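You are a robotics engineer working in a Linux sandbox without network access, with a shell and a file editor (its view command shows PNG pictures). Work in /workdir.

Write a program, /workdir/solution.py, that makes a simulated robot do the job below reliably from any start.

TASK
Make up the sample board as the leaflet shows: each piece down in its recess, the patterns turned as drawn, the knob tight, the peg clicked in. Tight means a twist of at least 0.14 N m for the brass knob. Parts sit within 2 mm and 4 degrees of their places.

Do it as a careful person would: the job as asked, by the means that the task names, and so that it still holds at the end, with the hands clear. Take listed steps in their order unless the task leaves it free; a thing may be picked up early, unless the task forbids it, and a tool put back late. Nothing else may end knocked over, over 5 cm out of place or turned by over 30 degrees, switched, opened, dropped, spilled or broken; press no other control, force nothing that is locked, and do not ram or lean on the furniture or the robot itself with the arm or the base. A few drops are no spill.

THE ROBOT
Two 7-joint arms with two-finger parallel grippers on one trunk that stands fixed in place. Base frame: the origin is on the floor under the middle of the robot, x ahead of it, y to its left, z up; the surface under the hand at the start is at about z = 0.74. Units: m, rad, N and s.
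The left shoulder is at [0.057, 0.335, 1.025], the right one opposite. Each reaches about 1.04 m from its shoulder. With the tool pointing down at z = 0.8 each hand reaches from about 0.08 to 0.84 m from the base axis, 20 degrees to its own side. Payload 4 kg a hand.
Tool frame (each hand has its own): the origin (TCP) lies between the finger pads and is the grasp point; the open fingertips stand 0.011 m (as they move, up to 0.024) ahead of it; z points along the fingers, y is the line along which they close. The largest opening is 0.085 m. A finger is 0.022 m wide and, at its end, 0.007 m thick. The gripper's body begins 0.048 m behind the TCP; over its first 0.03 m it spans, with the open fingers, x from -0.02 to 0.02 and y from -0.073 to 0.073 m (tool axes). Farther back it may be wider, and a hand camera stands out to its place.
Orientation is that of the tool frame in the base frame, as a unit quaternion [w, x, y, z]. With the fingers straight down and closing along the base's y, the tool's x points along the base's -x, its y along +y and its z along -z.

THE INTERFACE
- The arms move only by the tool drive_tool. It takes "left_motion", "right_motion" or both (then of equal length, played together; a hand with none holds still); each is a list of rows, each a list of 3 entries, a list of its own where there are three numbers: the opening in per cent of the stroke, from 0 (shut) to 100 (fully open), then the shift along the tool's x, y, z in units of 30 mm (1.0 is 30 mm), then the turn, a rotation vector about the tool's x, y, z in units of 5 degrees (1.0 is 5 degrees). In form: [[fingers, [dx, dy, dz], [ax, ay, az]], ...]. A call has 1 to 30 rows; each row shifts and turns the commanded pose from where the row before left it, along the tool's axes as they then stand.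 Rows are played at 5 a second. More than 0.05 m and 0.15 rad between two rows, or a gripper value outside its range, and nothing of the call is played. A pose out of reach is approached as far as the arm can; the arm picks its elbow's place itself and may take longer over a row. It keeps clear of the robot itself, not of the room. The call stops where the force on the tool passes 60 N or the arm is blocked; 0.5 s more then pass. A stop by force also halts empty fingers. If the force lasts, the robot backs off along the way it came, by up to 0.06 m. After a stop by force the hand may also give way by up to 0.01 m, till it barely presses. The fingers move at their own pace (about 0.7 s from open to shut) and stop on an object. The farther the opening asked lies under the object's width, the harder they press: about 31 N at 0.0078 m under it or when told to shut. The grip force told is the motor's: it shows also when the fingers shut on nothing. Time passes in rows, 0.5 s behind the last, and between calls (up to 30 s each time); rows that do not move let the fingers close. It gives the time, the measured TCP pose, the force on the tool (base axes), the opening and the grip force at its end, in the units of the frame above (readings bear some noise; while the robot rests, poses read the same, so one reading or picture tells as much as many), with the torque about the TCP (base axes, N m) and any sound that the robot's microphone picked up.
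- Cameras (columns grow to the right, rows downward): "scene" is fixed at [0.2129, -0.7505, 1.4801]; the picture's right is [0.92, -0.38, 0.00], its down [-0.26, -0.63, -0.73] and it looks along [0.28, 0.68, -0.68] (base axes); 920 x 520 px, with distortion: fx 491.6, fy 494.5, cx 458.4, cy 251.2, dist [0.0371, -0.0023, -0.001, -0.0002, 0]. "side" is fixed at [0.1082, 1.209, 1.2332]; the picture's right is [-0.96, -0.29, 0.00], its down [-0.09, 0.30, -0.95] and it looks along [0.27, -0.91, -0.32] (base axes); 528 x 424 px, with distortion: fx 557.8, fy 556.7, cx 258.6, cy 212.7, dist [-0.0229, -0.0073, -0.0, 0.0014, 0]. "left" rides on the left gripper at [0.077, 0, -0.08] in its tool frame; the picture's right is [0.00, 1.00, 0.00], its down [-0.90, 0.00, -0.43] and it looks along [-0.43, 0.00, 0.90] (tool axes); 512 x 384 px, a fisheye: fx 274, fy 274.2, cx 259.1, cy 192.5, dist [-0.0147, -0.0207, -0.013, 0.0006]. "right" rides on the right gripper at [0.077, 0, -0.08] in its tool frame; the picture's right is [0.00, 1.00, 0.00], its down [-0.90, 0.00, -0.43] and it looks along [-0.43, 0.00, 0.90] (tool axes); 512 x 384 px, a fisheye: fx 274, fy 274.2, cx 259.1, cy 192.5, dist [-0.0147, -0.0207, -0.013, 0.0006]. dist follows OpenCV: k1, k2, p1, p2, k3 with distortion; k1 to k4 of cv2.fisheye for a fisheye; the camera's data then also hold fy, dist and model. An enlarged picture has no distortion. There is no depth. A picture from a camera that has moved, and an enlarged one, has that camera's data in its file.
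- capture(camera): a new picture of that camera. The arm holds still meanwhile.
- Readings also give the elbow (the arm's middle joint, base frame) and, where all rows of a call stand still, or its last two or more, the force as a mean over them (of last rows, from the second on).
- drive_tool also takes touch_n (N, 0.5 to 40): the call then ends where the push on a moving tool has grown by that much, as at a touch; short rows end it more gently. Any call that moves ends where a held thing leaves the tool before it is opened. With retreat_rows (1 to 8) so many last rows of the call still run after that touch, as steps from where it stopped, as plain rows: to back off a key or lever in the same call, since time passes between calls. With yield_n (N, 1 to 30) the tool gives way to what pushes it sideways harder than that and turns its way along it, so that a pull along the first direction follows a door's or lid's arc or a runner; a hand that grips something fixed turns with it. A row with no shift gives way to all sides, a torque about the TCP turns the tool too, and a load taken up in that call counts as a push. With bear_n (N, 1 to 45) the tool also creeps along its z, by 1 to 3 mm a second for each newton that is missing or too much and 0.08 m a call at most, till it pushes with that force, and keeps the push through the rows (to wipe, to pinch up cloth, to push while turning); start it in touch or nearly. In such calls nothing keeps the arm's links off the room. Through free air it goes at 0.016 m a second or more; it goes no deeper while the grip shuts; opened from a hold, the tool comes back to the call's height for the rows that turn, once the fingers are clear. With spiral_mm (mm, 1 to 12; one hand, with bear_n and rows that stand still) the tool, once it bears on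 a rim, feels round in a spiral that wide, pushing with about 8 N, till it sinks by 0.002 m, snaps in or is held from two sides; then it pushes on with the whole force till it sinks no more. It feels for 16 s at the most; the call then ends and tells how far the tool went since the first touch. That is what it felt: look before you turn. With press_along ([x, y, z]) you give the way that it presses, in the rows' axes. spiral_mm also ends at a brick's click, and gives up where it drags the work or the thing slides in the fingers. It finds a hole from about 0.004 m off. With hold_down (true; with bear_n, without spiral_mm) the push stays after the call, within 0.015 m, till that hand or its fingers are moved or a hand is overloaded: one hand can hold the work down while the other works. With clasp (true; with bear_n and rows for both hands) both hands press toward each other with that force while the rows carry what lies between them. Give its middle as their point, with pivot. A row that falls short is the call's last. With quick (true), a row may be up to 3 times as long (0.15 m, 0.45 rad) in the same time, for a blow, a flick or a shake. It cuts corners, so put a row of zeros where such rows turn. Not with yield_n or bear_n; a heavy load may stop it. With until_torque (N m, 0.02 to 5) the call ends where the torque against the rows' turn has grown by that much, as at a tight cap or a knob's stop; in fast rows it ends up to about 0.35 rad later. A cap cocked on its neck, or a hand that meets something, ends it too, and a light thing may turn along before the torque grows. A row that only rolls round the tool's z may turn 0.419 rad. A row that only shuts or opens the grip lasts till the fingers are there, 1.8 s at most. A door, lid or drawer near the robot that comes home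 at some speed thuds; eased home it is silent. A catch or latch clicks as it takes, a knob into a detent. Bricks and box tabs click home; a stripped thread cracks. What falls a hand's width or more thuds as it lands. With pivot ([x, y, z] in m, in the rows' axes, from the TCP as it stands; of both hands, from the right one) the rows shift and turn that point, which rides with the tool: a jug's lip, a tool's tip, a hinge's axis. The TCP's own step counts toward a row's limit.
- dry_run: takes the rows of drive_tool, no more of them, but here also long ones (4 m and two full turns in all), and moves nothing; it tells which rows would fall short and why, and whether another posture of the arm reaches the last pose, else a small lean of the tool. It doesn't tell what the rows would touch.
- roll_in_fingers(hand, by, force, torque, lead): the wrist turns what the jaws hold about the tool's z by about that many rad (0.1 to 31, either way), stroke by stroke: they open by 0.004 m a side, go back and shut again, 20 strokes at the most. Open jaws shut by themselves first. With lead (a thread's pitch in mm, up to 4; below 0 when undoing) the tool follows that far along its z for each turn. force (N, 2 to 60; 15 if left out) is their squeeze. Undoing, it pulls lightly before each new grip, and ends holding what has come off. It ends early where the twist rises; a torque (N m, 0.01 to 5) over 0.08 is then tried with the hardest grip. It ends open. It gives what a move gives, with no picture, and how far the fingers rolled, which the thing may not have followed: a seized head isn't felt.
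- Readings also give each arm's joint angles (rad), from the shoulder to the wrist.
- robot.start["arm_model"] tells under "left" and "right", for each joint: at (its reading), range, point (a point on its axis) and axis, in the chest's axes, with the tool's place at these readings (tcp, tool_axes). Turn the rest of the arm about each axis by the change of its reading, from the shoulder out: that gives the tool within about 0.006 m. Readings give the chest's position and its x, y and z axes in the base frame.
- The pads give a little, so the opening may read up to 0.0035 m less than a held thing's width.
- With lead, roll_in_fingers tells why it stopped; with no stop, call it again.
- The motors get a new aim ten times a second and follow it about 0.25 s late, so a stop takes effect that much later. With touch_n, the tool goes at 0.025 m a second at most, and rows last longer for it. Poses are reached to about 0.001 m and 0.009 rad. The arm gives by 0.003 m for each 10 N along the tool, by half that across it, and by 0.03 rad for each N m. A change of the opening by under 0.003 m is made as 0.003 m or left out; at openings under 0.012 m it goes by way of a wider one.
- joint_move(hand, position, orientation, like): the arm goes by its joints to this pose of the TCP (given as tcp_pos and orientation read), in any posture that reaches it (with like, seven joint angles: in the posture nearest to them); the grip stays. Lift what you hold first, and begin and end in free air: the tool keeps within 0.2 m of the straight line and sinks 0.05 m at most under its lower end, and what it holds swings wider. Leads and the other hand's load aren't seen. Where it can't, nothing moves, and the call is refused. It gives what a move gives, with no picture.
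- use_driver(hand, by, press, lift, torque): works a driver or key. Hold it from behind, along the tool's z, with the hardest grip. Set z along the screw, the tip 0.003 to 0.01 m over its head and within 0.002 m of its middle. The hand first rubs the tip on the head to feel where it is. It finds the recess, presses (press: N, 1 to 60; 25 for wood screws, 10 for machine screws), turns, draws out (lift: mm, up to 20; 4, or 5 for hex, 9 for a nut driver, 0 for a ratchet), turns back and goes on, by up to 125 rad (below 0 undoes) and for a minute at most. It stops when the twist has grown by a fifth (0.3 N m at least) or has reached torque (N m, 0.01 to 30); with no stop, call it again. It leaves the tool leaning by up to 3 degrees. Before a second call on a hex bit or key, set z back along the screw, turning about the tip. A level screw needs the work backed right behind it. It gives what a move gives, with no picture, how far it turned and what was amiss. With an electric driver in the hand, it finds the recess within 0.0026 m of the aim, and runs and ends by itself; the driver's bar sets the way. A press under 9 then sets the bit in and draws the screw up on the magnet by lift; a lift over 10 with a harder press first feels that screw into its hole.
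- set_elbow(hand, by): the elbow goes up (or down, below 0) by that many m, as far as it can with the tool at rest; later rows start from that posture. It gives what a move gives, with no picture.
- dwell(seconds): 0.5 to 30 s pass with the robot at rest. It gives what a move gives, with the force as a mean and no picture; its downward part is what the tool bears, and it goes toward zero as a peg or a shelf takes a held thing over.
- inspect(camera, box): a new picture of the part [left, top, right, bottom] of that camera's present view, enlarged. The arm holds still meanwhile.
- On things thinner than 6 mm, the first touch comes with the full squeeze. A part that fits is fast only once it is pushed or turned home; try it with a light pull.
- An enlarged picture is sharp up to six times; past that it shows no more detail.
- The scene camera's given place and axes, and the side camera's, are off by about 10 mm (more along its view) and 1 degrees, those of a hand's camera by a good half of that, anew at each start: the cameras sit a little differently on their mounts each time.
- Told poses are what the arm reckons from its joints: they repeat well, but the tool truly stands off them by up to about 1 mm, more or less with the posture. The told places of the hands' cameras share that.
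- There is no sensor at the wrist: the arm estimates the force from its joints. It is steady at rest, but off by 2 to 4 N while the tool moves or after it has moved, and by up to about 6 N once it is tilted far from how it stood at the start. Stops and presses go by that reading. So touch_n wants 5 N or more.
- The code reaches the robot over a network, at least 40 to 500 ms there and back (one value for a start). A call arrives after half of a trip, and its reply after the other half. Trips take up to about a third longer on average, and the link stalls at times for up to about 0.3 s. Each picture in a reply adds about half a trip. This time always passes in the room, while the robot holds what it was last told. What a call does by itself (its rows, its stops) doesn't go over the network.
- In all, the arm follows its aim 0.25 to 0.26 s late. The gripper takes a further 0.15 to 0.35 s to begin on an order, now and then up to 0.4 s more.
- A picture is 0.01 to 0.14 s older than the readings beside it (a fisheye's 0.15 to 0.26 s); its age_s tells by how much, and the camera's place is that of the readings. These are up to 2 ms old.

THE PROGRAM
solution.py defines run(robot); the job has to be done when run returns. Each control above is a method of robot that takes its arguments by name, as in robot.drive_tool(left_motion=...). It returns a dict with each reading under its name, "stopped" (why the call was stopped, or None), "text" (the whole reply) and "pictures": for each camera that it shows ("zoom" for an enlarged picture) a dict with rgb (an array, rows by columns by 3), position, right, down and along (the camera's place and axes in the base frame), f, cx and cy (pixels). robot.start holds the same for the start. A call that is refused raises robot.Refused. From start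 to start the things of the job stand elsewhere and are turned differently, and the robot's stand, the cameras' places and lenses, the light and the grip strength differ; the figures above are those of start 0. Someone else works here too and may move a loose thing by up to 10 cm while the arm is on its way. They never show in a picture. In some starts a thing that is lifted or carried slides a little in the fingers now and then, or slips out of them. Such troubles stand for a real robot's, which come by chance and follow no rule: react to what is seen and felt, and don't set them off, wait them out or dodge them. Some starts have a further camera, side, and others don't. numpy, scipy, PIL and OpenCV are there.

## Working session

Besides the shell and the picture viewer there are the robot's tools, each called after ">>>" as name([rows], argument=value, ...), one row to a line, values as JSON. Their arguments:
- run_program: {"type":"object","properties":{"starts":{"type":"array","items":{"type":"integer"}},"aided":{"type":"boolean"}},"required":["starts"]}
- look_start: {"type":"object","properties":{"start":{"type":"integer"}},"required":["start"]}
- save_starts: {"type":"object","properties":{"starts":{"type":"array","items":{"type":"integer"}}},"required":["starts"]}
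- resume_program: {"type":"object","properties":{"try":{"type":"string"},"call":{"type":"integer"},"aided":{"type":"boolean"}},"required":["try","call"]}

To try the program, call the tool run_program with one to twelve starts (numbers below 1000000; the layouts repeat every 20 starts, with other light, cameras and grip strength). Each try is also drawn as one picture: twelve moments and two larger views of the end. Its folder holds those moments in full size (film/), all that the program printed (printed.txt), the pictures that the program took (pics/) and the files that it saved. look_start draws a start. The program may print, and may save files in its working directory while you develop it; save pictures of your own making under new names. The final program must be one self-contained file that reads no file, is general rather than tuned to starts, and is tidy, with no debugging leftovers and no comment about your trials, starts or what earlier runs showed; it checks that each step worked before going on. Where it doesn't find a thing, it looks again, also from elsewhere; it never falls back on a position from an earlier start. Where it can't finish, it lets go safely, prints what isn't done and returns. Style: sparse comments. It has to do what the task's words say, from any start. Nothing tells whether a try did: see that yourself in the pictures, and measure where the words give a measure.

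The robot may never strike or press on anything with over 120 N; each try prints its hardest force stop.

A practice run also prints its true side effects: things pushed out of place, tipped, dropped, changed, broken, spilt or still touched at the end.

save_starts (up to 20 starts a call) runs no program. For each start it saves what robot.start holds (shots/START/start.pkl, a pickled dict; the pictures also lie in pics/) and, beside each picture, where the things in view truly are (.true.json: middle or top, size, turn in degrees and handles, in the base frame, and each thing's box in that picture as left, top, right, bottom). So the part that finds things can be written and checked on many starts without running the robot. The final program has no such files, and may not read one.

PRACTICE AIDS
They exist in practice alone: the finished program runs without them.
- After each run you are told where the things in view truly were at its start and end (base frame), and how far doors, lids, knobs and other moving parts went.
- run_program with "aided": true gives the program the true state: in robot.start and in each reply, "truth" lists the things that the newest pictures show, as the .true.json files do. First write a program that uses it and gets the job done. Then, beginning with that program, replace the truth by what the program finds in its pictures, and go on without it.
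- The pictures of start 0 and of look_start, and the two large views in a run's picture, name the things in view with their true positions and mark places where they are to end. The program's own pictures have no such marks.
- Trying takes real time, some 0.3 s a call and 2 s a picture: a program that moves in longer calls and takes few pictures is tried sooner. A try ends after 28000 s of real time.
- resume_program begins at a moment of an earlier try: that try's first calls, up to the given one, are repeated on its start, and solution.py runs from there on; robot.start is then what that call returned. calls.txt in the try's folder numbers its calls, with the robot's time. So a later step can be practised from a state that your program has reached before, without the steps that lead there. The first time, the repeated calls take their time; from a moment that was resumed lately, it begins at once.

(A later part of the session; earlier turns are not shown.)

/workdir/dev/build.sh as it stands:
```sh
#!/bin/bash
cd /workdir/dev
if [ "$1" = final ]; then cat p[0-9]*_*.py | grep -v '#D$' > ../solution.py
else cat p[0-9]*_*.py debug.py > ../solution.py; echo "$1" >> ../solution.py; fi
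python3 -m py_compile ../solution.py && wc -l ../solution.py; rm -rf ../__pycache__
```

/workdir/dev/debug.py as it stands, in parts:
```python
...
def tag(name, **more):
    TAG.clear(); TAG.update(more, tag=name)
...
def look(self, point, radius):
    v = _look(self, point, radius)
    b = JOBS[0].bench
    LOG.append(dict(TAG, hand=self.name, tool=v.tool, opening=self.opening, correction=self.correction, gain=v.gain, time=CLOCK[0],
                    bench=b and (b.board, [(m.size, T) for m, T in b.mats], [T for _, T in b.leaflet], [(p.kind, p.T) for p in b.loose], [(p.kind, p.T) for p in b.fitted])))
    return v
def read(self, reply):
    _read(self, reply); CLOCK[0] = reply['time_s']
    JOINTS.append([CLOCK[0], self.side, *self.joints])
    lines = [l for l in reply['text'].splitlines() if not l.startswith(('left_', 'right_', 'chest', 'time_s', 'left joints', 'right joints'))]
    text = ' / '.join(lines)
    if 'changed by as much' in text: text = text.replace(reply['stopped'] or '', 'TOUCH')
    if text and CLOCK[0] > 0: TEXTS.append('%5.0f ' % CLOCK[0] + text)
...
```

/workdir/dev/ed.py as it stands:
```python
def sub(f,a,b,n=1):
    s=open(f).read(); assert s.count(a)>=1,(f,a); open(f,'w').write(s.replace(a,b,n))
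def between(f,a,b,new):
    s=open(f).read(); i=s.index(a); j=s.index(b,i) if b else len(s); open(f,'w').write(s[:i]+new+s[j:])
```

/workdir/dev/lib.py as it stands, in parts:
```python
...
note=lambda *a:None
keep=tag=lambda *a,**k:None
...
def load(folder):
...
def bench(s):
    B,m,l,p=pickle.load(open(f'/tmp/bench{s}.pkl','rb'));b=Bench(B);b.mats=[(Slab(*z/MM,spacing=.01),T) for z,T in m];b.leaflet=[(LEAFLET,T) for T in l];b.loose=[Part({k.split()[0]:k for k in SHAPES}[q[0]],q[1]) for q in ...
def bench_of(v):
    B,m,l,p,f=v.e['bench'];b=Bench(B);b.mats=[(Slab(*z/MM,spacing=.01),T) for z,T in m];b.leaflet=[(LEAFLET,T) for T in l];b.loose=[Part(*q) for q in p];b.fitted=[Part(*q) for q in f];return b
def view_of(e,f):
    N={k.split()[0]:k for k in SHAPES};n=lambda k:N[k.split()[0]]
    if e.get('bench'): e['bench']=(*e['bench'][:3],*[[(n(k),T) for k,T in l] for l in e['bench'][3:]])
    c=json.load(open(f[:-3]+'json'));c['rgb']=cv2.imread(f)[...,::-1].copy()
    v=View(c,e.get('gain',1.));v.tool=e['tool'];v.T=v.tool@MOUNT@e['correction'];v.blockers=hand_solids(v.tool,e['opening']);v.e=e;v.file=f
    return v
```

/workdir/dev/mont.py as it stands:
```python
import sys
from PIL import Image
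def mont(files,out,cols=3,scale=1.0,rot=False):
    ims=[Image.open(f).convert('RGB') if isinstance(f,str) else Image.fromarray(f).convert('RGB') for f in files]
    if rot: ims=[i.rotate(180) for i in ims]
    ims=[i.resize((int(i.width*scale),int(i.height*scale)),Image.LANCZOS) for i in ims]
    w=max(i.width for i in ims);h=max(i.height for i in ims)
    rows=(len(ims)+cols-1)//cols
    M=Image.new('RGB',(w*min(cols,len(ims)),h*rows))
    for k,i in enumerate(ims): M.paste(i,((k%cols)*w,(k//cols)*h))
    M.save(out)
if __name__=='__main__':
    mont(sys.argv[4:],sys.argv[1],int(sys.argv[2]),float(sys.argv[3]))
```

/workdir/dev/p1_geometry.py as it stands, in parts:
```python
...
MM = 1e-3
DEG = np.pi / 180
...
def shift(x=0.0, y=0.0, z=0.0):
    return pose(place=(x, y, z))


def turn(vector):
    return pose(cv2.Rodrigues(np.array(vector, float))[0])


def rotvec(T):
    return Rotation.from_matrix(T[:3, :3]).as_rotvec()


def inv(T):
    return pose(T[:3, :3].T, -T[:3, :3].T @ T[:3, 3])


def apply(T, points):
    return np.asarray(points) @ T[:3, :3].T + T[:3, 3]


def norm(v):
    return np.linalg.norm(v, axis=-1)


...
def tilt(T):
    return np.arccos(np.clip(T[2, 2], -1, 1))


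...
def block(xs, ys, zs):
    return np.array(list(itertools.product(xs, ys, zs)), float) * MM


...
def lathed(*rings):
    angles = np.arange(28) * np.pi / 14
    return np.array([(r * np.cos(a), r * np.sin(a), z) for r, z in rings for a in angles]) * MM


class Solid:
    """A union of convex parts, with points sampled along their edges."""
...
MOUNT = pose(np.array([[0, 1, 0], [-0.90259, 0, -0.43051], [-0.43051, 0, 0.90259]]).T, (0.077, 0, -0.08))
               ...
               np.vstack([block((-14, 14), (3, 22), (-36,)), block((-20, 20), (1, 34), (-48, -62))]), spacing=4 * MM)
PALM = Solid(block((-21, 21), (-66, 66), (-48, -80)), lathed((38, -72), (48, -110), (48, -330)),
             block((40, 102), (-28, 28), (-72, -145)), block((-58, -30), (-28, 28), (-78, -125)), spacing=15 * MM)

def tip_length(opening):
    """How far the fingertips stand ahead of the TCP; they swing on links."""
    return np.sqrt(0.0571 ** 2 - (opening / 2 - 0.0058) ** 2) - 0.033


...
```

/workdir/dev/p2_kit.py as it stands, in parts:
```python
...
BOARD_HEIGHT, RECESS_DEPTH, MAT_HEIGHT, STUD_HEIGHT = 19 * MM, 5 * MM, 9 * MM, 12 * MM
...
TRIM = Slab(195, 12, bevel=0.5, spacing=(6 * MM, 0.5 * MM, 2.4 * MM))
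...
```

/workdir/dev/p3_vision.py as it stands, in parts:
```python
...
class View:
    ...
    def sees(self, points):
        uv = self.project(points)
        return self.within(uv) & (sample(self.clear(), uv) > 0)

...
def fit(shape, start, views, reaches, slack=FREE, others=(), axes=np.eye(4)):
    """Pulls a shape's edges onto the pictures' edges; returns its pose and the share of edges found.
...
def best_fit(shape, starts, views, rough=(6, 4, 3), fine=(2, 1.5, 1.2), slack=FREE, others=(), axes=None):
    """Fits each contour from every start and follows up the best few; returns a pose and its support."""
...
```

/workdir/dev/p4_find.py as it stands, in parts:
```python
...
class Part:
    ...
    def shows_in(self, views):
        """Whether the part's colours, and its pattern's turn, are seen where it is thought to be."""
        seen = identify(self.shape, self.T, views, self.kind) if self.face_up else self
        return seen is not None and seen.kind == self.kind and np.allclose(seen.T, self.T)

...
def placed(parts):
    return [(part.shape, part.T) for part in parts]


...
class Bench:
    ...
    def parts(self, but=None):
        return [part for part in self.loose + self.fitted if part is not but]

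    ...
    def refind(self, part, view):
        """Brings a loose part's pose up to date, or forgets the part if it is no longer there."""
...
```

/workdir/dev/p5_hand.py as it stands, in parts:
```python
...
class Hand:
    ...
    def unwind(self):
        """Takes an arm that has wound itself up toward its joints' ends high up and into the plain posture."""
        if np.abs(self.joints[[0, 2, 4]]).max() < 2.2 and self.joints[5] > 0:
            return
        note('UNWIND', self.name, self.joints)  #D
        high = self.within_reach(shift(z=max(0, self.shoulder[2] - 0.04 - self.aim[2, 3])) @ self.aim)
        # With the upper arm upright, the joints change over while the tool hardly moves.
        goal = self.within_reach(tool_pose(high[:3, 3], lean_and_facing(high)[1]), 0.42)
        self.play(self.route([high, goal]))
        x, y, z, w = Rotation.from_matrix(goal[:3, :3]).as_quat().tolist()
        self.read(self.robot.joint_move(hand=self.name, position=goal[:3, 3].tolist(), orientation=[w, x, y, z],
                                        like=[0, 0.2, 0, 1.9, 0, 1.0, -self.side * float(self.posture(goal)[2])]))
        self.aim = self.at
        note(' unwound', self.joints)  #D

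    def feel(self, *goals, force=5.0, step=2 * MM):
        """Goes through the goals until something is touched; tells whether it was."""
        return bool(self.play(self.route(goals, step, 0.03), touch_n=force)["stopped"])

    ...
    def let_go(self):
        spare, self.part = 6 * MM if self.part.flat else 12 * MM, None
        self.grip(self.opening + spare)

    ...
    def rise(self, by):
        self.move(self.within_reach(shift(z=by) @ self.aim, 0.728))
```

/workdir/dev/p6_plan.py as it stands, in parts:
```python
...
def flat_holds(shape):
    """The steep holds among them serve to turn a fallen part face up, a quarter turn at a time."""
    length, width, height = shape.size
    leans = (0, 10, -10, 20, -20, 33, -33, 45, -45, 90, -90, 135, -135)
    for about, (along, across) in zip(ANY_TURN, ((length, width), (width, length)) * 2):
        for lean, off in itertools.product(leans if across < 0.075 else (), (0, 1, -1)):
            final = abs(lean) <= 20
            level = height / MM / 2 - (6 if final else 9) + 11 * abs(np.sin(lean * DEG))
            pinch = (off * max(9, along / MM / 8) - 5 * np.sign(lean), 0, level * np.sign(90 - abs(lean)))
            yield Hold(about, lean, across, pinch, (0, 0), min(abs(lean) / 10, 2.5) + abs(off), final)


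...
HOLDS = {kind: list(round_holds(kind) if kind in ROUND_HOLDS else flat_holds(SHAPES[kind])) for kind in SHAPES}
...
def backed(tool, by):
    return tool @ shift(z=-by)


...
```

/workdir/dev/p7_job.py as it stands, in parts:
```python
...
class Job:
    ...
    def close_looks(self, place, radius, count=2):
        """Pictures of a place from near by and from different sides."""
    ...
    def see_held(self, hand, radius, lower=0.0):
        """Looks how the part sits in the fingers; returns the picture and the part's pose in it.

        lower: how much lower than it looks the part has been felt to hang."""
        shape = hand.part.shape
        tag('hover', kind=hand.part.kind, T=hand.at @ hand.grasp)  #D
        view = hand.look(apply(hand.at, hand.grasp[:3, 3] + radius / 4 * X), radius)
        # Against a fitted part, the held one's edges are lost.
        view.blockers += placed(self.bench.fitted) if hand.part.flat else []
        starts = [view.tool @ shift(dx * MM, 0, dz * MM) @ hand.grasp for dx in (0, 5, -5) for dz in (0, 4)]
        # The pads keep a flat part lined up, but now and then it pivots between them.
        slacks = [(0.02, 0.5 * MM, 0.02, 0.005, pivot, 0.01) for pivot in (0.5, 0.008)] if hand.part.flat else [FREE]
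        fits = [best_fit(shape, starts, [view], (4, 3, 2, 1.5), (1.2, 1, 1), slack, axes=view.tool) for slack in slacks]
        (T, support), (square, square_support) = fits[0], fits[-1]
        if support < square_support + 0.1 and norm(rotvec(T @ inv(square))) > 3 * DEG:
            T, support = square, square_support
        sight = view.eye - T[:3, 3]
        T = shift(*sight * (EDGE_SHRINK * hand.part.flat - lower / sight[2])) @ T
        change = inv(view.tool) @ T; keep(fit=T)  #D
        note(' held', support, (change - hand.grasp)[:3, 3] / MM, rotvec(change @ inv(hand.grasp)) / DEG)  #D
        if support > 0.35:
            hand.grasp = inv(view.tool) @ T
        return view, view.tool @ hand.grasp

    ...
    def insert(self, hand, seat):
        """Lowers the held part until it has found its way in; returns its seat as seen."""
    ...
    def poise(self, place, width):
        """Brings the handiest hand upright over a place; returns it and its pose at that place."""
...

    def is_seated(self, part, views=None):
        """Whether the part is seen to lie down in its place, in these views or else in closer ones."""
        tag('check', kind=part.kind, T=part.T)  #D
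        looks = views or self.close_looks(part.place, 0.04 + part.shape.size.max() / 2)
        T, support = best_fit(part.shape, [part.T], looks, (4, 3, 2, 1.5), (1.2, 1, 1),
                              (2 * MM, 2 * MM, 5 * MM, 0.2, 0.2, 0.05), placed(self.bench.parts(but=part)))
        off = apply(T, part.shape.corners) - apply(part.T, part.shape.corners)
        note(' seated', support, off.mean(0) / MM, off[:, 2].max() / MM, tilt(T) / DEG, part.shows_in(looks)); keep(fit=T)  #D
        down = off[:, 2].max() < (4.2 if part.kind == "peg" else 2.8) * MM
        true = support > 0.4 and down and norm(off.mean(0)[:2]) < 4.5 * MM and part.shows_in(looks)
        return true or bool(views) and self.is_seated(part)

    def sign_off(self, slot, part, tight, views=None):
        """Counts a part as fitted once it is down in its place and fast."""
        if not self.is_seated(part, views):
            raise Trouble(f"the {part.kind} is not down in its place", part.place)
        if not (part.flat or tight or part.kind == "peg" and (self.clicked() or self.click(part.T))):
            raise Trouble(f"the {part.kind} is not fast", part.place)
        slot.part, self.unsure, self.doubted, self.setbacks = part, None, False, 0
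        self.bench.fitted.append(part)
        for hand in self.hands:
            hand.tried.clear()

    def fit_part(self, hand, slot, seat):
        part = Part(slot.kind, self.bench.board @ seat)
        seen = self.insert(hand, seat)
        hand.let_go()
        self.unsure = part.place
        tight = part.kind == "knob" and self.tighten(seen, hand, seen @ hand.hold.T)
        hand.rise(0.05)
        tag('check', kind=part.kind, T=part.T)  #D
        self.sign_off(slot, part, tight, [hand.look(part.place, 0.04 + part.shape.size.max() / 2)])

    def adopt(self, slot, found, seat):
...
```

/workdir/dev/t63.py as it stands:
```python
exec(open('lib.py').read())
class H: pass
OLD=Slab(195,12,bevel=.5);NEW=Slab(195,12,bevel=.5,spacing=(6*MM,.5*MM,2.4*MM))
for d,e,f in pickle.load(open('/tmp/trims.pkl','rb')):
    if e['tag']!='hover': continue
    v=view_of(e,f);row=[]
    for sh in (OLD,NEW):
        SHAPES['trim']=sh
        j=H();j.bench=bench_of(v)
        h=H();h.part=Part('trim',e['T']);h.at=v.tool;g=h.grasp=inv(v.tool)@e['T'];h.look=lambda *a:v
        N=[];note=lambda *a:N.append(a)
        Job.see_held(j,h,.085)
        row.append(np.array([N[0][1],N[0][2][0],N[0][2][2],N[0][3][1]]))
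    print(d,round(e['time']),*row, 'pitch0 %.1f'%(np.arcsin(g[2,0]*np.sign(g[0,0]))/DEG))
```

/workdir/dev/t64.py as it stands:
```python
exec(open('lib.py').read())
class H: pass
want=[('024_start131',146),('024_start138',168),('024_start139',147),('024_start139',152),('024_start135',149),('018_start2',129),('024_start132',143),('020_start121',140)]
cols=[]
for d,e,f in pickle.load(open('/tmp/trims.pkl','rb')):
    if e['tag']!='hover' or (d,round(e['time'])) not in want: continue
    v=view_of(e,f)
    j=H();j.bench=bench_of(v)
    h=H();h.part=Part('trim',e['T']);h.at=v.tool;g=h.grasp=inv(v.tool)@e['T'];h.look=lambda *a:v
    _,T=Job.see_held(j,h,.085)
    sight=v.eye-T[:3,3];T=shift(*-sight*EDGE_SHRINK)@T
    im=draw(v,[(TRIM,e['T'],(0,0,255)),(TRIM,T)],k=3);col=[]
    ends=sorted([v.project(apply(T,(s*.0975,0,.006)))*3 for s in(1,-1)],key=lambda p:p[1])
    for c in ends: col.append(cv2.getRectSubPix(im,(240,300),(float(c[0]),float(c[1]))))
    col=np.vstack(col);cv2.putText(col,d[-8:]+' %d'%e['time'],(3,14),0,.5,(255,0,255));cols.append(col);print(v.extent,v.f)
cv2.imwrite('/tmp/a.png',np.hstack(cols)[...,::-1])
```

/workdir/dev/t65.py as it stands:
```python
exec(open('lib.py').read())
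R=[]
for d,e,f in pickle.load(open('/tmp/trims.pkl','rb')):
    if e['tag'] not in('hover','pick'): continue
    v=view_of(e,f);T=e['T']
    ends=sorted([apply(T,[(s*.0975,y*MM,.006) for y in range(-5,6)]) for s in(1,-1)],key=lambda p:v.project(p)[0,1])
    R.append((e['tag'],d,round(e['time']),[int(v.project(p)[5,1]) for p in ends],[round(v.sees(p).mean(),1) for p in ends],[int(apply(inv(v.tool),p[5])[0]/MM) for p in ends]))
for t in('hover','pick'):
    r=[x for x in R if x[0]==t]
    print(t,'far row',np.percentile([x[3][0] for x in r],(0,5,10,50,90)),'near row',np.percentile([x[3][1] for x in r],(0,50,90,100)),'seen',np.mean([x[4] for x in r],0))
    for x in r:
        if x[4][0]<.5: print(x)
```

View /tmp/a.png

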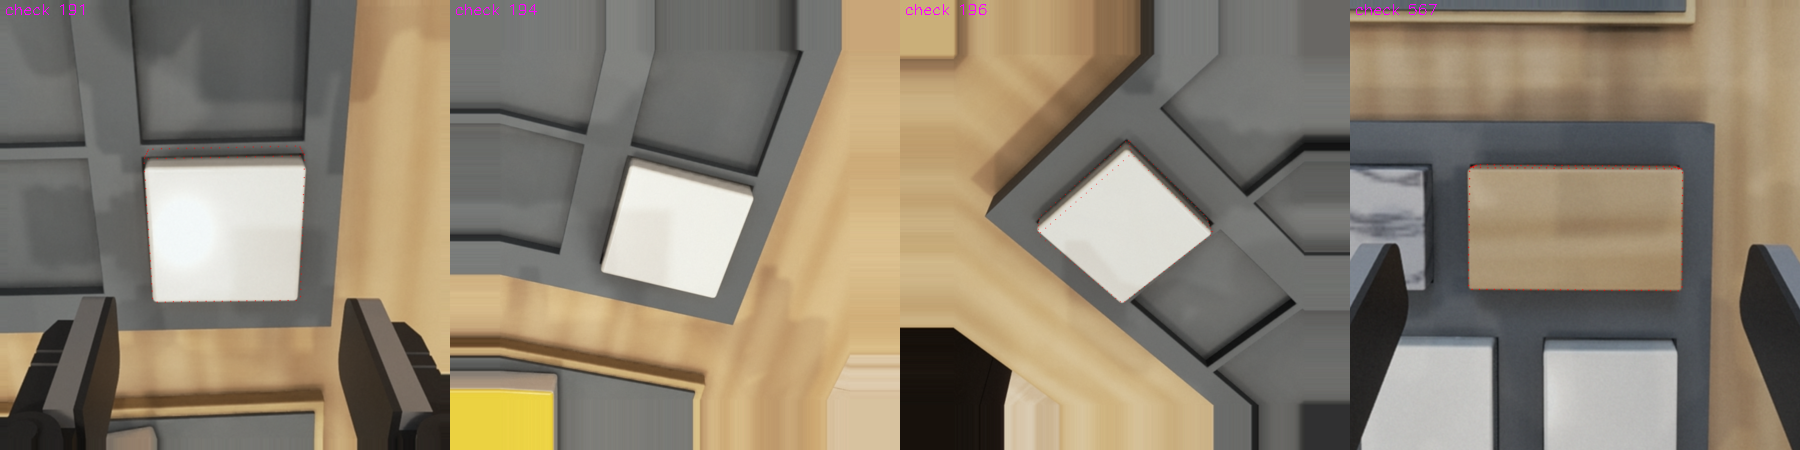

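```bash
cd /workdir/dev && export OMP_NUM_THREADS=1 OPENBLAS_NUM_THREADS=1 && python3 - <<'E'
from ed import *
sub('p1_geometry.py', '''PALM = Solid(block((-21, 21), (-66, 66), (-48, -80)), lathed((38, -72), (48, -110), (48, -330)),
''', '''PALM = Solid(block((-21, 21), (15, 66), (-48, -80)), block((-21, 21), (-15, -66), (-48, -80)),
             block((-21, 21), (-15, 15), (-56, -80)), lathed((38, -72), (48, -110), (48, -330)),
''')
sub('p7_job.py', '''        starts = [view.tool @ shift(dx * MM, 0, dz * MM) @ hand.grasp for dx in (0, 5, -5) for dz in (0, 4)]
''', '''        slips = [shift(dx * MM, 0, dz * MM) @ turn(angle * DEG * Y) for dx in (0, 5, -5) for dz in (0, 4)
                 for angle in ((0, 3, -3) if shape is TRIM else (0,))]
        starts = [view.tool @ slip @ hand.grasp for slip in slips]
''')
E
python3 t65.py; sed -i 's/for sh in (OLD,NEW):/for sh in (TRIM,):/' t63.py; python3 t63.py | awk '{print}' | cut -c1-70 | paste - - ; python3 t64.py >/dev/null
```

```text
hover far row [-7.   20.55 21.9  25.   54.2 ] near row [397. 418. 442. 451.] seen [0.98 0.93]
('hover', '024_start131', 146, [-7, 412], [np.float64(0.0), np.float64(1.0)], [121, -73])
pick far row [61.   66.85 67.   74.   84.3 ] near row [331.  362.  376.2 381. ] seen [1. 1.]
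012_start23 142 [ 0.95 -0.49 -1.92  1.22] pitch0 -0.0	012_start23 181 [ 0.94 -0.11 -1.5   0.88] pitch0 -0.1
012_start28 123 [ 0.92 -0.02 -2.02  0.83] pitch0 0.1	012_start31 128 [ 0.91 -0.51 -1.98  0.22] pitch0 0.2
012_start33 139 [ 0.94  0.81 -1.68  0.08] pitch0 -0.1	012_start36 143 [ 0.93  0.99 -1.15 -0.12] pitch0 -0.0
012_start36 538 [ 0.92  0.37 -2.02  0.94] pitch0 -0.1	012_start39 144 [ 0.91  1.35 -1.75 -0.57] pitch0 -0.3
013_start23 129 [ 0.91 -0.13 -2.04  0.5 ] pitch0 -0.1	013_start28 115 [ 0.93 -0.07 -1.16  0.31] pitch0 -0.2
013_start31 120 [ 0.9  -1.51 -1.59  0.56] pitch0 -0.3	013_start33 131 [ 0.94  0.11 -0.25 -0.66] pitch0 0.0
013_start36 135 [ 0.96  0.7  -1.02  0.29] pitch0 0.0	013_start39 136 [ 0.92  0.39 -1.62 -0.24] pitch0 -0.1
013_start39 142 [ 0.91 -0.07 -0.69 -0.18] pitch0 -0.1	016_start33 141 [ 0.94  1.01 -0.6  -0.09] pitch0 0.0
016_start41 129 [ 0.92  0.43 -1.61  0.46] pitch0 0.2	016_start45 149 [ 0.87  1.   -1.29  0.59] pitch0 0.1
016_start49 139 [ 0.92  0.99 -0.53  0.18] pitch0 0.1	016_start50 132 [ 0.87  0.95  0.21 -0.25] pitch0 -0.1
016_start52 130 [ 0.84  2.11  2.58 -2.22] pitch0 -0.0	016_start54 150 [ 0.92  0.15 -1.38  0.46] pitch0 -0.2
016_start55 136 [ 0.87  0.47 -0.2  -0.39] pitch0 -0.1	016_start57 137 [ 0.94  0.34 -1.47  0.26] pitch0 -0.1
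018_start18 150 [ 0.9   0.27 -1.04  0.57] pitch0 0.1	018_start2 129 [ 0.88  1.21 -0.48 -0.39] pitch0 -0.2
018_start46 153 [ 0.67 -0.58  0.55  2.67] pitch0 -0.0	018_start50 124 [ 0.89  0.67  0.09 -0.26] pitch0 0.3
018_start7 133 [ 0.91 -0.03 -2.48  0.12] pitch0 0.1	018_start90 147 [ 0.93  0.34  0.02 -0.15] pitch0 -0.1
020_start120 141 [ 0.92  0.19 -0.08  0.34] pitch0 0.1	020_start121 140 [ 0.91  1.11 -0.88 -0.26] pitch0 0.0
020_start122 131 [ 0.88  0.81 -1.25  0.34] pitch0 -0.0	020_start123 216 [ 0.92  0.04 -0.83  0.02] pitch0 0.1
020_start124 118 [ 0.95 -0.23 -0.69  0.31] pitch0 0.1	020_start125 125 [ 0.88  0.15 -1.6   0.97] pitch0 0.1
020_start126 123 [ 0.92  0.72 -1.78  1.38] pitch0 0.2	020_start126 126 [0.86 0.39 4.87 2.57] pitch0 2.1
020_start126 145 [ 0.92  0.24 -3.14  0.3 ] pitch0 0.2	020_start127 131 [ 0.91 -0.14 -0.92  0.38] pitch0 0.0
020_start128 152 [ 0.9   0.71 -0.96  0.24] pitch0 0.0	020_start129 162 [ 0.93 -0.32 -1.57  0.78] pitch0 -0.1
020_start130 139 [ 0.95 -0.06 -1.08  0.25] pitch0 -0.2	020_start50 124 [ 0.88  1.46  0.07 -0.62] pitch0 -0.0
021_start123 205 [ 0.9  -0.07 -0.68  0.17] pitch0 -0.2	021_start125 135 [ 0.88 -0.01 -1.45  0.68] pitch0 0.1
021_start46 169 [ 0.58 -3.79 -1.03  1.74] pitch0 -0.0	021_start50 162 [ 0.91  0.05 -0.81  0.93] pitch0 0.1
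024_start131 146 [ 0.89 -0.56 -0.59  0.48] pitch0 0.0	024_start132 143 [ 0.94  0.71 -1.6   0.47] pitch0 -0.1
024_start133 150 [ 0.94 -0.1  -1.18 -0.26] pitch0 -0.0	024_start134 159 [ 0.9  -0.22 -1.59  1.11] pitch0 0.3
024_start134 164 [ 0.93  0.22 -0.29 -0.12] pitch0 -1.4	024_start135 149 [ 0.88  0.27 -0.06  0.07] pitch0 0.2
024_start136 150 [ 0.93 -0.05 -1.85 -0.37] pitch0 0.1	024_start137 153 [ 0.93 -0.23 -1.16  0.39] pitch0 -0.1
024_start138 168 [ 0.9   0.46 -2.22 -4.51] pitch0 -0.0	024_start139 147 [ 0.9   1.03 -1.78  0.56] pitch0 -0.2
024_start139 152 [ 0.9  -0.16 -3.06  0.24] pitch0 -3.0	024_start139 189 [ 0.92 -0.6  -1.72  0.99] pitch0 -0.0
```

View /tmp/a.png

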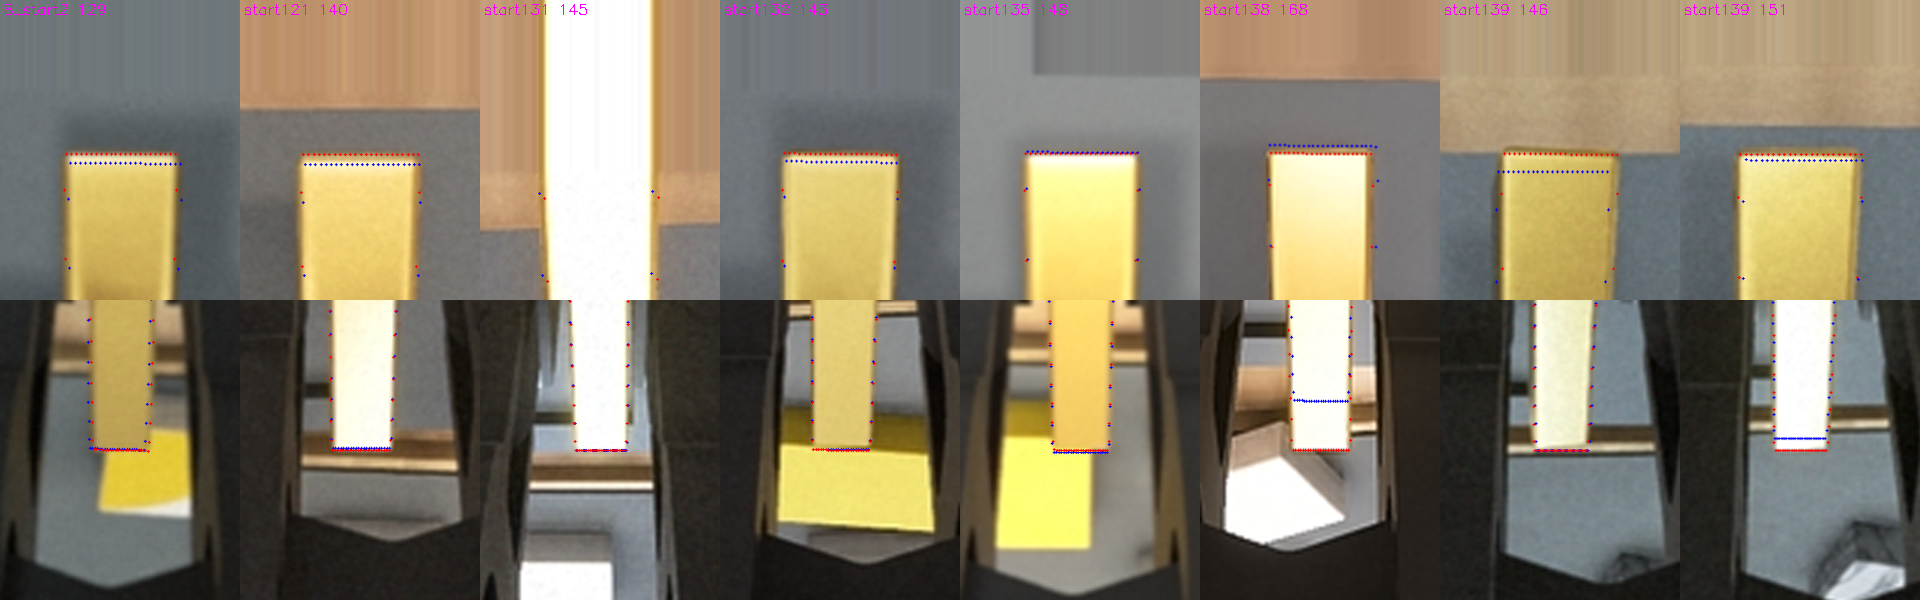

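```bash
cd /workdir/dev && export OMP_NUM_THREADS=1 OPENBLAS_NUM_THREADS=1 && sed -i "s/^want=.*/want=[('018_start46',153),('021_start46',169),('016_start52',130),('020_start126',126),('020_start126',145),('012_start23',142)]/" t64.py && python3 t64.py
```

```text
[512 512] 262.1
[512 512] 288.0
[512 512] 307.0
[512 512] 200.4
[512 512] 314.8
[512 512] 305.5
```

View /tmp/a.png

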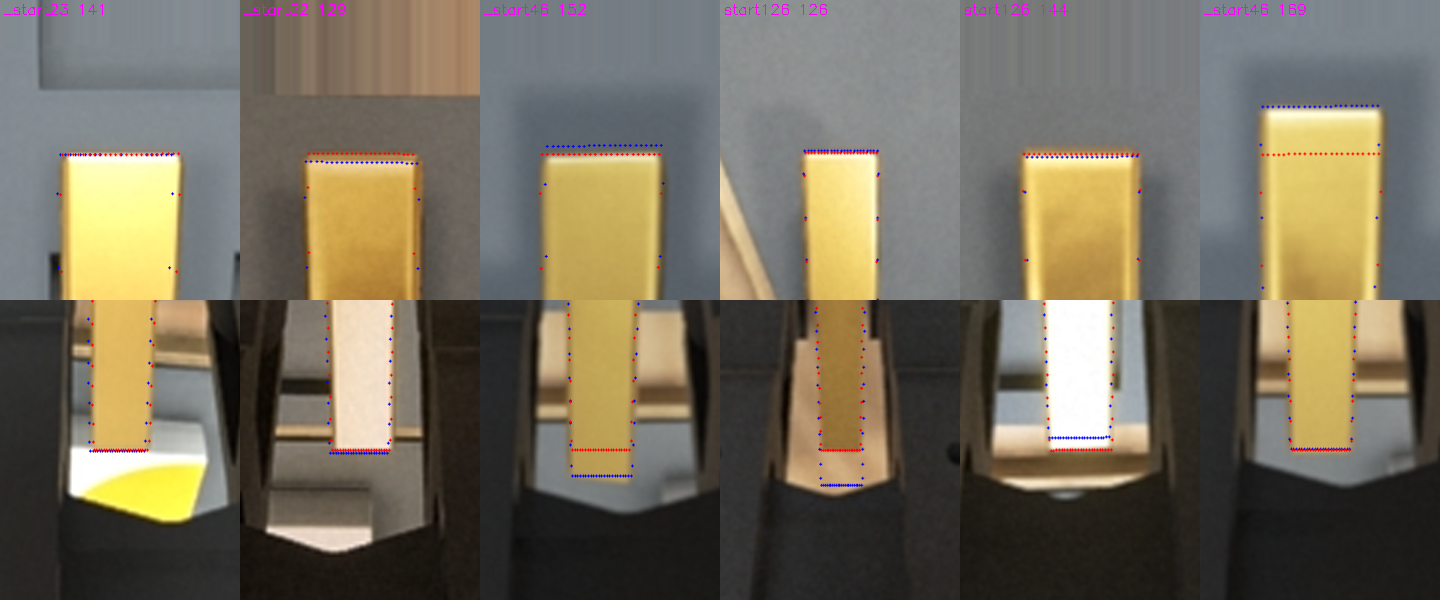

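```bash
cd /workdir/dev && export OMP_NUM_THREADS=1 OPENBLAS_NUM_THREADS=1 && cat > t66.py <<'E'
exec(open('lib.py').read())
for d,e,f in pickle.load(open('/tmp/trims.pkl','rb')):
    if e['tag']!='hover' or d!='021_start46': continue
    v=view_of(e,f);g=inv(v.tool)@e['T']
    def desc(T):
        c=inv(v.tool)@T;ends=[v.sees(apply(T,[(s*.0975,y*MM,.006) for y in range(-5,6)])).mean() for s in(1,-1)]
        return np.r_[(c-g)[[0,2],3]/MM,rotvec(c@inv(g))[1]/DEG,ends]
    for pivot in(.5,.008):
        sl=(0.02,0.5*MM,.02,.005,pivot,.01);R=[]
        for ci,c in enumerate(TRIM.contours):
          for dx in(0,5,-5):
            for dz in(0,4):
              for a in(0,3,-3):
                T,s=fit(c,v.tool@shift(dx*MM,0,dz*MM)@turn(a*DEG*Y)@g,[v],(4,3,2,1.5),sl,(),v.tool)
                T2,s2=fit(c,T,[v],(1.2,1,1),sl,(),v.tool)
                R.append((round(s,3),ci,dx,dz,a,desc(T),round(s2,2),desc(T2)))
        for r in sorted(R,key=lambda r:-r[0])[:10]: print(pivot,*r)
E
python3 t66.py
```

```text
0.5 0.682 0 -5 0 0 [-4.25 -0.87  1.78  0.    1.  ] 0.58 [-4.15 -0.52  1.74  0.    1.  ]
0.5 0.682 1 -5 0 0 [-4.25 -0.87  1.78  0.    1.  ] 0.58 [-4.15 -0.52  1.74  0.    1.  ]
0.5 0.682 2 -5 0 0 [-4.25 -0.87  1.78  0.    1.  ] 0.58 [-4.15 -0.52  1.74  0.    1.  ]
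0.5 0.682 3 -5 0 0 [-4.25 -0.87  1.78  0.    1.  ] 0.58 [-4.15 -0.52  1.74  0.    1.  ]
0.5 0.675 0 0 0 3 [-0.59  0.52  2.64  1.    1.  ] 0.67 [-0.59  0.12  2.03  1.    1.  ]
0.5 0.675 1 0 0 3 [-0.59  0.52  2.64  1.    1.  ] 0.67 [-0.59  0.12  2.03  1.    1.  ]
0.5 0.675 2 0 0 3 [-0.59  0.52  2.64  1.    1.  ] 0.67 [-0.59  0.12  2.03  1.    1.  ]
0.5 0.675 3 0 0 3 [-0.59  0.52  2.64  1.    1.  ] 0.67 [-0.59  0.12  2.03  1.    1.  ]
0.5 0.674 0 -5 0 3 [-0.61  0.47  2.69  1.    1.  ] 0.67 [-0.59  0.11  2.04  1.    1.  ]
0.5 0.674 1 -5 0 3 [-0.61  0.47  2.69  1.    1.  ] 0.67 [-0.59  0.11  2.04  1.    1.  ]
0.008 0.903 0 0 4 0 [-0.43 -1.19  0.02  0.    1.  ] 0.89 [-0.58 -1.89  0.03  0.    1.  ]
0.008 0.903 1 0 4 0 [-0.43 -1.19  0.02  0.    1.  ] 0.89 [-0.58 -1.89  0.03  0.    1.  ]
0.008 0.903 2 0 4 0 [-0.43 -1.19  0.02  0.    1.  ] 0.89 [-0.58 -1.89  0.03  0.    1.  ]
0.008 0.903 3 0 4 0 [-0.43 -1.19  0.02  0.    1.  ] 0.89 [-0.58 -1.89  0.03  0.    1.  ]
0.008 0.902 0 0 0 0 [-0.55 -1.78  0.01  0.    1.  ] 0.89 [-0.61 -2.04  0.02  0.    1.  ]
0.008 0.902 1 0 0 0 [-0.55 -1.78  0.01  0.    1.  ] 0.89 [-0.61 -2.04  0.02  0.    1.  ]
0.008 0.902 2 0 0 0 [-0.55 -1.78  0.01  0.    1.  ] 0.89 [-0.61 -2.04  0.02  0.    1.  ]
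0.008 0.902 3 0 0 0 [-0.55 -1.78  0.01  0.    1.  ] 0.89 [-0.61 -2.04  0.02  0.    1.  ]
0.008 0.88 0 0 0 -3 [-0.32 -4.75 -2.98  0.    1.  ] 0.86 [-0.49 -5.55 -2.97  0.    1.  ]
0.008 0.88 1 0 0 -3 [-0.32 -4.75 -2.98  0.    1.  ] 0.86 [-0.49 -5.55 -2.97  0.    1.  ]
```

```bash
cd /workdir/dev && export OMP_NUM_THREADS=1 OPENBLAS_NUM_THREADS=1 && python3 - <<'E'
from ed import *
sub('p7_job.py', '''        if support < square_support + 0.1 and norm(rotvec(T @ inv(square))) > 3 * DEG:
''', '''        if support - square_support < (0.1 if norm(rotvec(T @ inv(square))) > 3 * DEG else -0.03):
''')
sub('p6_plan.py', '''            final = abs(lean) <= 20
            level = height / MM / 2 - (6 if final else 9) + 11 * abs(np.sin(lean * DEG))
''', '''            upright = abs(lean) <= 20
            # The trim is put in only with its far end in the camera's sight.
            final = upright and not (shape is TRIM and off > 0)
            level = height / MM / 2 - (6 if upright else 9) + 11 * abs(np.sin(lean * DEG))
''')
between('p7_job.py', '    def is_seated(', '    def sign_off(', '''    def feels_down(self, part):
        """Touches a flat part near two opposite corners; tells whether neither stands proud."""
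        half = part.shape.size / 2
        for sign in (1, -1):
            spot = apply(part.T, np.r_[sign * np.maximum(half[:2] - 12 * MM, 0), half[2]])
            hand, tool = self.poise(spot + (RECESS_DEPTH / 2 + tip_length(0)) * Z, 0)
            touched = hand.feel(backed(tool, -8 * MM))
            note(' probe', touched, (hand.at - tool)[2, 3] / MM + 2.5)  #D
            down = touched and hand.at[2, 3] < tool[2, 3]
            hand.rise(0.03)
            if not down:
                return False
        return True

    def is_seated(self, part, views=None):
        """Whether the part lies down in its place, as these views show or else closer ones or a touch."""
        tag('check', kind=part.kind, T=part.T)  #D
        looks = views or self.close_looks(part.place, 0.04 + part.shape.size.max() / 2)
        T, support = best_fit(part.shape, [part.T], looks, (4, 3, 2, 1.5), (1.2, 1, 1),
                              (2 * MM, 2 * MM, 5 * MM, 0.2, 0.2, 0.05), placed(self.bench.parts(but=part)))
        off = apply(T, part.shape.corners) - apply(part.T, part.shape.corners)
        note(' seated', support, off.mean(0) / MM, off[:, 2].max() / MM, tilt(T) / DEG, part.shows_in(looks)); keep(fit=T)  #D
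        there = support > 0.4 and norm(off.mean(0)[:2]) < 4.5 * MM and part.shows_in(looks)
        low = off[:, 2].max() < (4.2 if part.kind == "peg" else 2.8) * MM and np.ptp(off[:, 2]) < 2 * MM
        # The trim is too narrow for a picture to tell its slope.
        if there and low and part.shape is not TRIM:
            return True
        return self.is_seated(part) if views else there and part.flat and self.feels_down(part)

''')
sub('p7_job.py', '''        seen = self.insert(hand, seat)
        hand.let_go()
''', '''        seen = self.insert(hand, seat)
        doubtful = part.flat and (hand.at @ hand.grasp)[2, 3] > seen[2, 3] + 1.6 * MM
        hand.let_go()
''')
sub('p7_job.py', '''        self.sign_off(slot, part, tight, [hand.look(part.place, 0.04 + part.shape.size.max() / 2)])
''', '''        views = None if doubtful else [hand.look(part.place, 0.04 + part.shape.size.max() / 2)]
        self.sign_off(slot, part, tight, views)
''')
E
cat ed.py; grep -n "def sign_off" p7_job.py; python3 - <<'E'
exec(open('/workdir/dev/lib.py').read())
cam=MOUNT
for h in HOLDS['trim']:
    if abs(h.lean)<=20:
        P=apply(inv(h.T),[(.0975,0,.006),(-.0975,0,.006)]);L=apply(inv(cam),P)
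        print(h.lean,h.final,h.cost,np.sort(P[:,0])/MM,np.sort(np.arctan2(L[:,1],L[:,2]))/DEG)
E
python3 t63.py | cut -c1-70 | awk '{gsub(/\[/," ");gsub(/\]/," "); if ($3<0.86 || $4>1.4 || $4<-1.4 || $6>1.3|| $6<-1.3) print}'
```

```text
def sub(f,a,b,n=1):
    s=open(f).read(); assert s.count(a)>=1,(f,a); open(f,'w').write(s.replace(a,b,n))
def between(f,a,b,new):
    s=open(f).read(); i=s.index(a); j=s.index(b,i) if b else len(s); open(f,'w').write(s[:i]+new+s[j:])
367:    def sign_off(self, slot, part, tight, views=None):
0 True 0.0 [-97.5  97.5] [-37.3   35.16]
0 False 1.0 [-73.19 121.81] [-50.05  31.35]
0 True 1.0 [-121.81   73.19] [-23.27  38.24]
10 True 1.0 [-100.23   91.8 ] [-32.76  39.6 ]
10 False 2.0 [-76.29 115.75] [-43.35  35.07]
10 True 2.0 [-124.18   67.86] [-20.83  43.3 ]
-10 True 1.0 [-91.8  100.23] [-41.27  29.97]
-10 False 2.0 [-67.86 124.18] [-56.65  26.81]
-10 True 2.0 [-115.75   76.29] [-25.03  32.52]
20 True 2.0 [-95.55  87.69] [-30.07  43.3 ]
20 False 3.0 [-72.71 110.53] [-38.79  37.81]
20 True 3.0 [-118.4    64.84] [-19.96  47.8 ]
-20 True 2.0 [-87.69  95.55] [-40.99  25.44]
-20 False 3.0 [-64.84 118.4 ] [-60.73  23.04]
-20 True 3.0 [-110.53   72.71] [-22.23  27.38]
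0 True 0.0 [-97.5  97.5] [-37.3   35.16]
0 False 1.0 [-73.19 121.81] [-50.05  31.35]
0 True 1.0 [-121.81   73.19] [-23.27  38.24]
10 True 1.0 [-100.23   91.8 ] [-32.76  39.6 ]
10 False 2.0 [-76.29 115.75] [-43.35  35.07]
10 True 2.0 [-124.18   67.86] [-20.83  43.3 ]
-10 True 1.0 [-91.8  100.23] [-41.27  29.97]
-10 False 2.0 [-67.86 124.18] [-56.65  26.81]
-10 True 2.0 [-115.75   76.29] [-25.03  32.52]
20 True 2.0 [-95.55  87.69] [-30.07  43.3 ]
20 False 3.0 [-72.71 110.53] [-38.79  37.81]
20 True 3.0 [-118.4    64.84] [-19.96  47.8 ]
-20 True 2.0 [-87.69  95.55] [-40.99  25.44]
-20 False 3.0 [-64.84 118.4 ] [-60.73  23.04]
-20 True 3.0 [-110.53   72.71] [-22.23  27.38]
013_start31 120   0.9  -1.51 -1.59  0.56  pitch0 -0.3
016_start52 130   0.84  2.11  2.58 -2.22  pitch0 -0.0
020_start126 123   0.92  0.72 -1.78  1.38  pitch0 0.2
020_start126 126  0.86 0.39 4.87 2.57  pitch0 2.1
020_start50 124   0.88  1.46  0.07 -0.62  pitch0 -0.0
024_start138 168   0.9   0.46 -2.22 -4.51  pitch0 -0.0
```

```bash
cd /workdir/dev && export OMP_NUM_THREADS=1 OPENBLAS_NUM_THREADS=1 && python3 - <<'E'
from ed import *
sub('p6_plan.py', "final = upright and not (shape is TRIM and off > 0)", "final = upright and (shape is not TRIM or off <= (0 if lean >= 0 else -1))")
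E
cat t52.py; cat > t67.py <<'E'
exec(open('lib.py').read())
import itertools
L=pickle.load(open('/tmp/trims.pkl','rb'))
for i,(d,e,f) in enumerate(L):
    if e['tag']!='pick': continue
    v=view_of(e,f);b=bench_of(v);p=next(p for p in b.loose if p.kind=='trim');p.T=e['T'];N=[];note=lambda *a:N.append(a)
    ok=b.refind(p,v);o=(inv(e['fit'])@p.T)[:3,3]/MM
    if not ok or N[0][1]<.85 or abs(o).max()>1: print(d,round(e['time']),ok,round(N[0][1],2),o,np.round(N[0][3:],1))
E
python3 t67.py
```

```text
exec(open('lib.py').read())
for d in sorted(glob.glob('../runs/0[12][0-9]_*'))[int(sys.argv[1])::2]:
    try: V,_=load(d)
    except Exception: continue
    first=next((i for i,v in enumerate(V) if v.e.get('tag')=='locate'),None)
    if first is None: continue
    S=[v for v in V[:first] if v.e['tag'] in('cal','survey') and v.tool[2,3]>.97][-12:]
    ref=bench_of(V[first]);b=bench_of(V[first]);b.loose=[]
    b.find_slabs([Plan(S,S[0].e['bench'][0],.62,.36)],S)
    diff=[(p.kind,p.place.round(3)) for p in b.loose if not any(q.kind==p.kind and norm(q.place-p.place)<.004 and (p.kind[0]!='p' or norm(rotvec(inv(p.T)@q.T))<.2) for q in ref.loose)]
    col=[]
    for p in b.loose:
        if p.shape is PAINT:
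            near=b.nearest(S,p.place)
            P=raster(shift(z=p.shape.size[2]/2),*(p.shape.size[:2]/2-3*MM),1.5*MM);lab,seen=mosaic(near,apply(p.T,P));c=np.median(lab[seen],0)
            ms=[]
            for l in [COLOURS[k] for k in ('cream sample','yellow sample','orange sample')]+[BACKS[PAINT]]:
                l=np.median([v.renders(l) for v in near],0);ms.append(norm((c-l)/(8,3+.05*l[2],3+.16*l[2])))
            col.append('%s %.1f/%.1f'%(p.kind[:2],*sorted(ms)[:2]))
    print(d[-11:],[k for k in b.missing() if k not in LYING],[k for k in ref.missing() if k not in LYING],diff,flush=True)
012_start39 135 True 0.83 [-0.15 -0.39 -0.29] [4.2 6.9]
013_start39 127 True 0.84 [-0.07 -0.26 -0.69] [4.2 6.7]
016_start41 121 True 0.84 [ 0.01  0.02 -0.03] [2.  0.2]
016_start55 129 True 0.85 [0.03 0.01 0.09] [1.  0.4]
018_start46 143 True 0.83 [-0.04 -0.06  0.08] [4.3 3.3]
020_start129 153 True 0.83 [ 0.03 -0.    0.06] [4.7 4.6]
024_start134 150 True 0.85 [0.05 0.01 0.01] [3.1 0.3]
024_start135 141 True 0.85 [-0.    0.    0.02] [1.7 0.1]
024_start138 160 True 0.74 [-0.66  0.02 -0.4 ] [1.6 1.9]
024_start139 139 True 0.81 [-0.03  0.02 -0.16] [4.2 3.6]
```

```bash
cd /workdir/dev && export OMP_NUM_THREADS=1 OPENBLAS_NUM_THREADS=1 && (timeout 560 python3 t52.py 0 > /tmp/r0.txt 2>&1 & timeout 560 python3 t52.py 1 > /tmp/r1.txt 2>&1; wait); cat /tmp/r0.txt /tmp/r1.txt | wc -l; cat /tmp/r0.txt /tmp/r1.txt | grep -v '\[\] \[\] \[\]' | cut -c1-220; python3 - <<'E'
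import numpy as np,glob
np.set_printoptions(precision=1,suppress=True)
for f in sorted(glob.glob('/workdir/runs/024_*/joints.npy')):
    J=np.load(f);print(f[18:26],[np.abs(J[J[:,1]==s][:,[2,4,6]]).max(0) for s in(1,-1)],J[:,7].min(),J[:,3].min())
E
```

```text
49
20_start123 [] ['yellow sample', 'orange sample'] [('orange sample', array([0.45, 0.27, 0.76])), ('yellow sample', array([0.65, 0.15, 0.76])), ('cream sample', array([ 0.61, -0.32,  0.76]))]
start131 [array([1.3, 1.5, 1.2]), array([1.3, 1.5, 1.4])] 0.246 0.173
start132 [array([1.6, 1.5, 1.4]), array([1.5, 1.6, 1.3])] 0.335 0.031
start133 [array([1.4, 1.7, 1.3]), array([1.5, 1.6, 1.3])] 0.284 0.126
start134 [array([1.2, 1.4, 1.2]), array([1.4, 1.5, 1.3])] 0.403 0.206
start135 [array([1.5, 1.7, 1.3]), array([1.5, 1.5, 1.2])] 0.316 0.098
start136 [array([1.1, 1.4, 1.2]), array([1.3, 1.5, 1.3])] 0.468 0.197
start137 [array([1.6, 1.9, 1.3]), array([1.7, 1.8, 1.2])] 0.391 0.185
start138 [array([1.6, 2. , 1.3]), array([1.6, 2. , 1.4])] 0.358 0.185
start139 [array([1.2, 1.5, 1.3]), array([1.3, 1.5, 1.3])] 0.264 0.195
```

```bash
cd /workdir/dev && python3 - <<'E'
from ed import *
sub('p5_hand.py', "< 2.2 and self.joints[5] > 0:", "< 2.2 and self.joints[1] > -0.3 and self.joints[5] > 0:")
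E
grep -n "joints\[1\]" p5_hand.py; ./build.sh ""
```

```text
143:        if np.abs(self.joints[[0, 2, 4]]).max() < 2.2 and self.joints[1] > -0.3 and self.joints[5] > 0:
1850 ../solution.py
```

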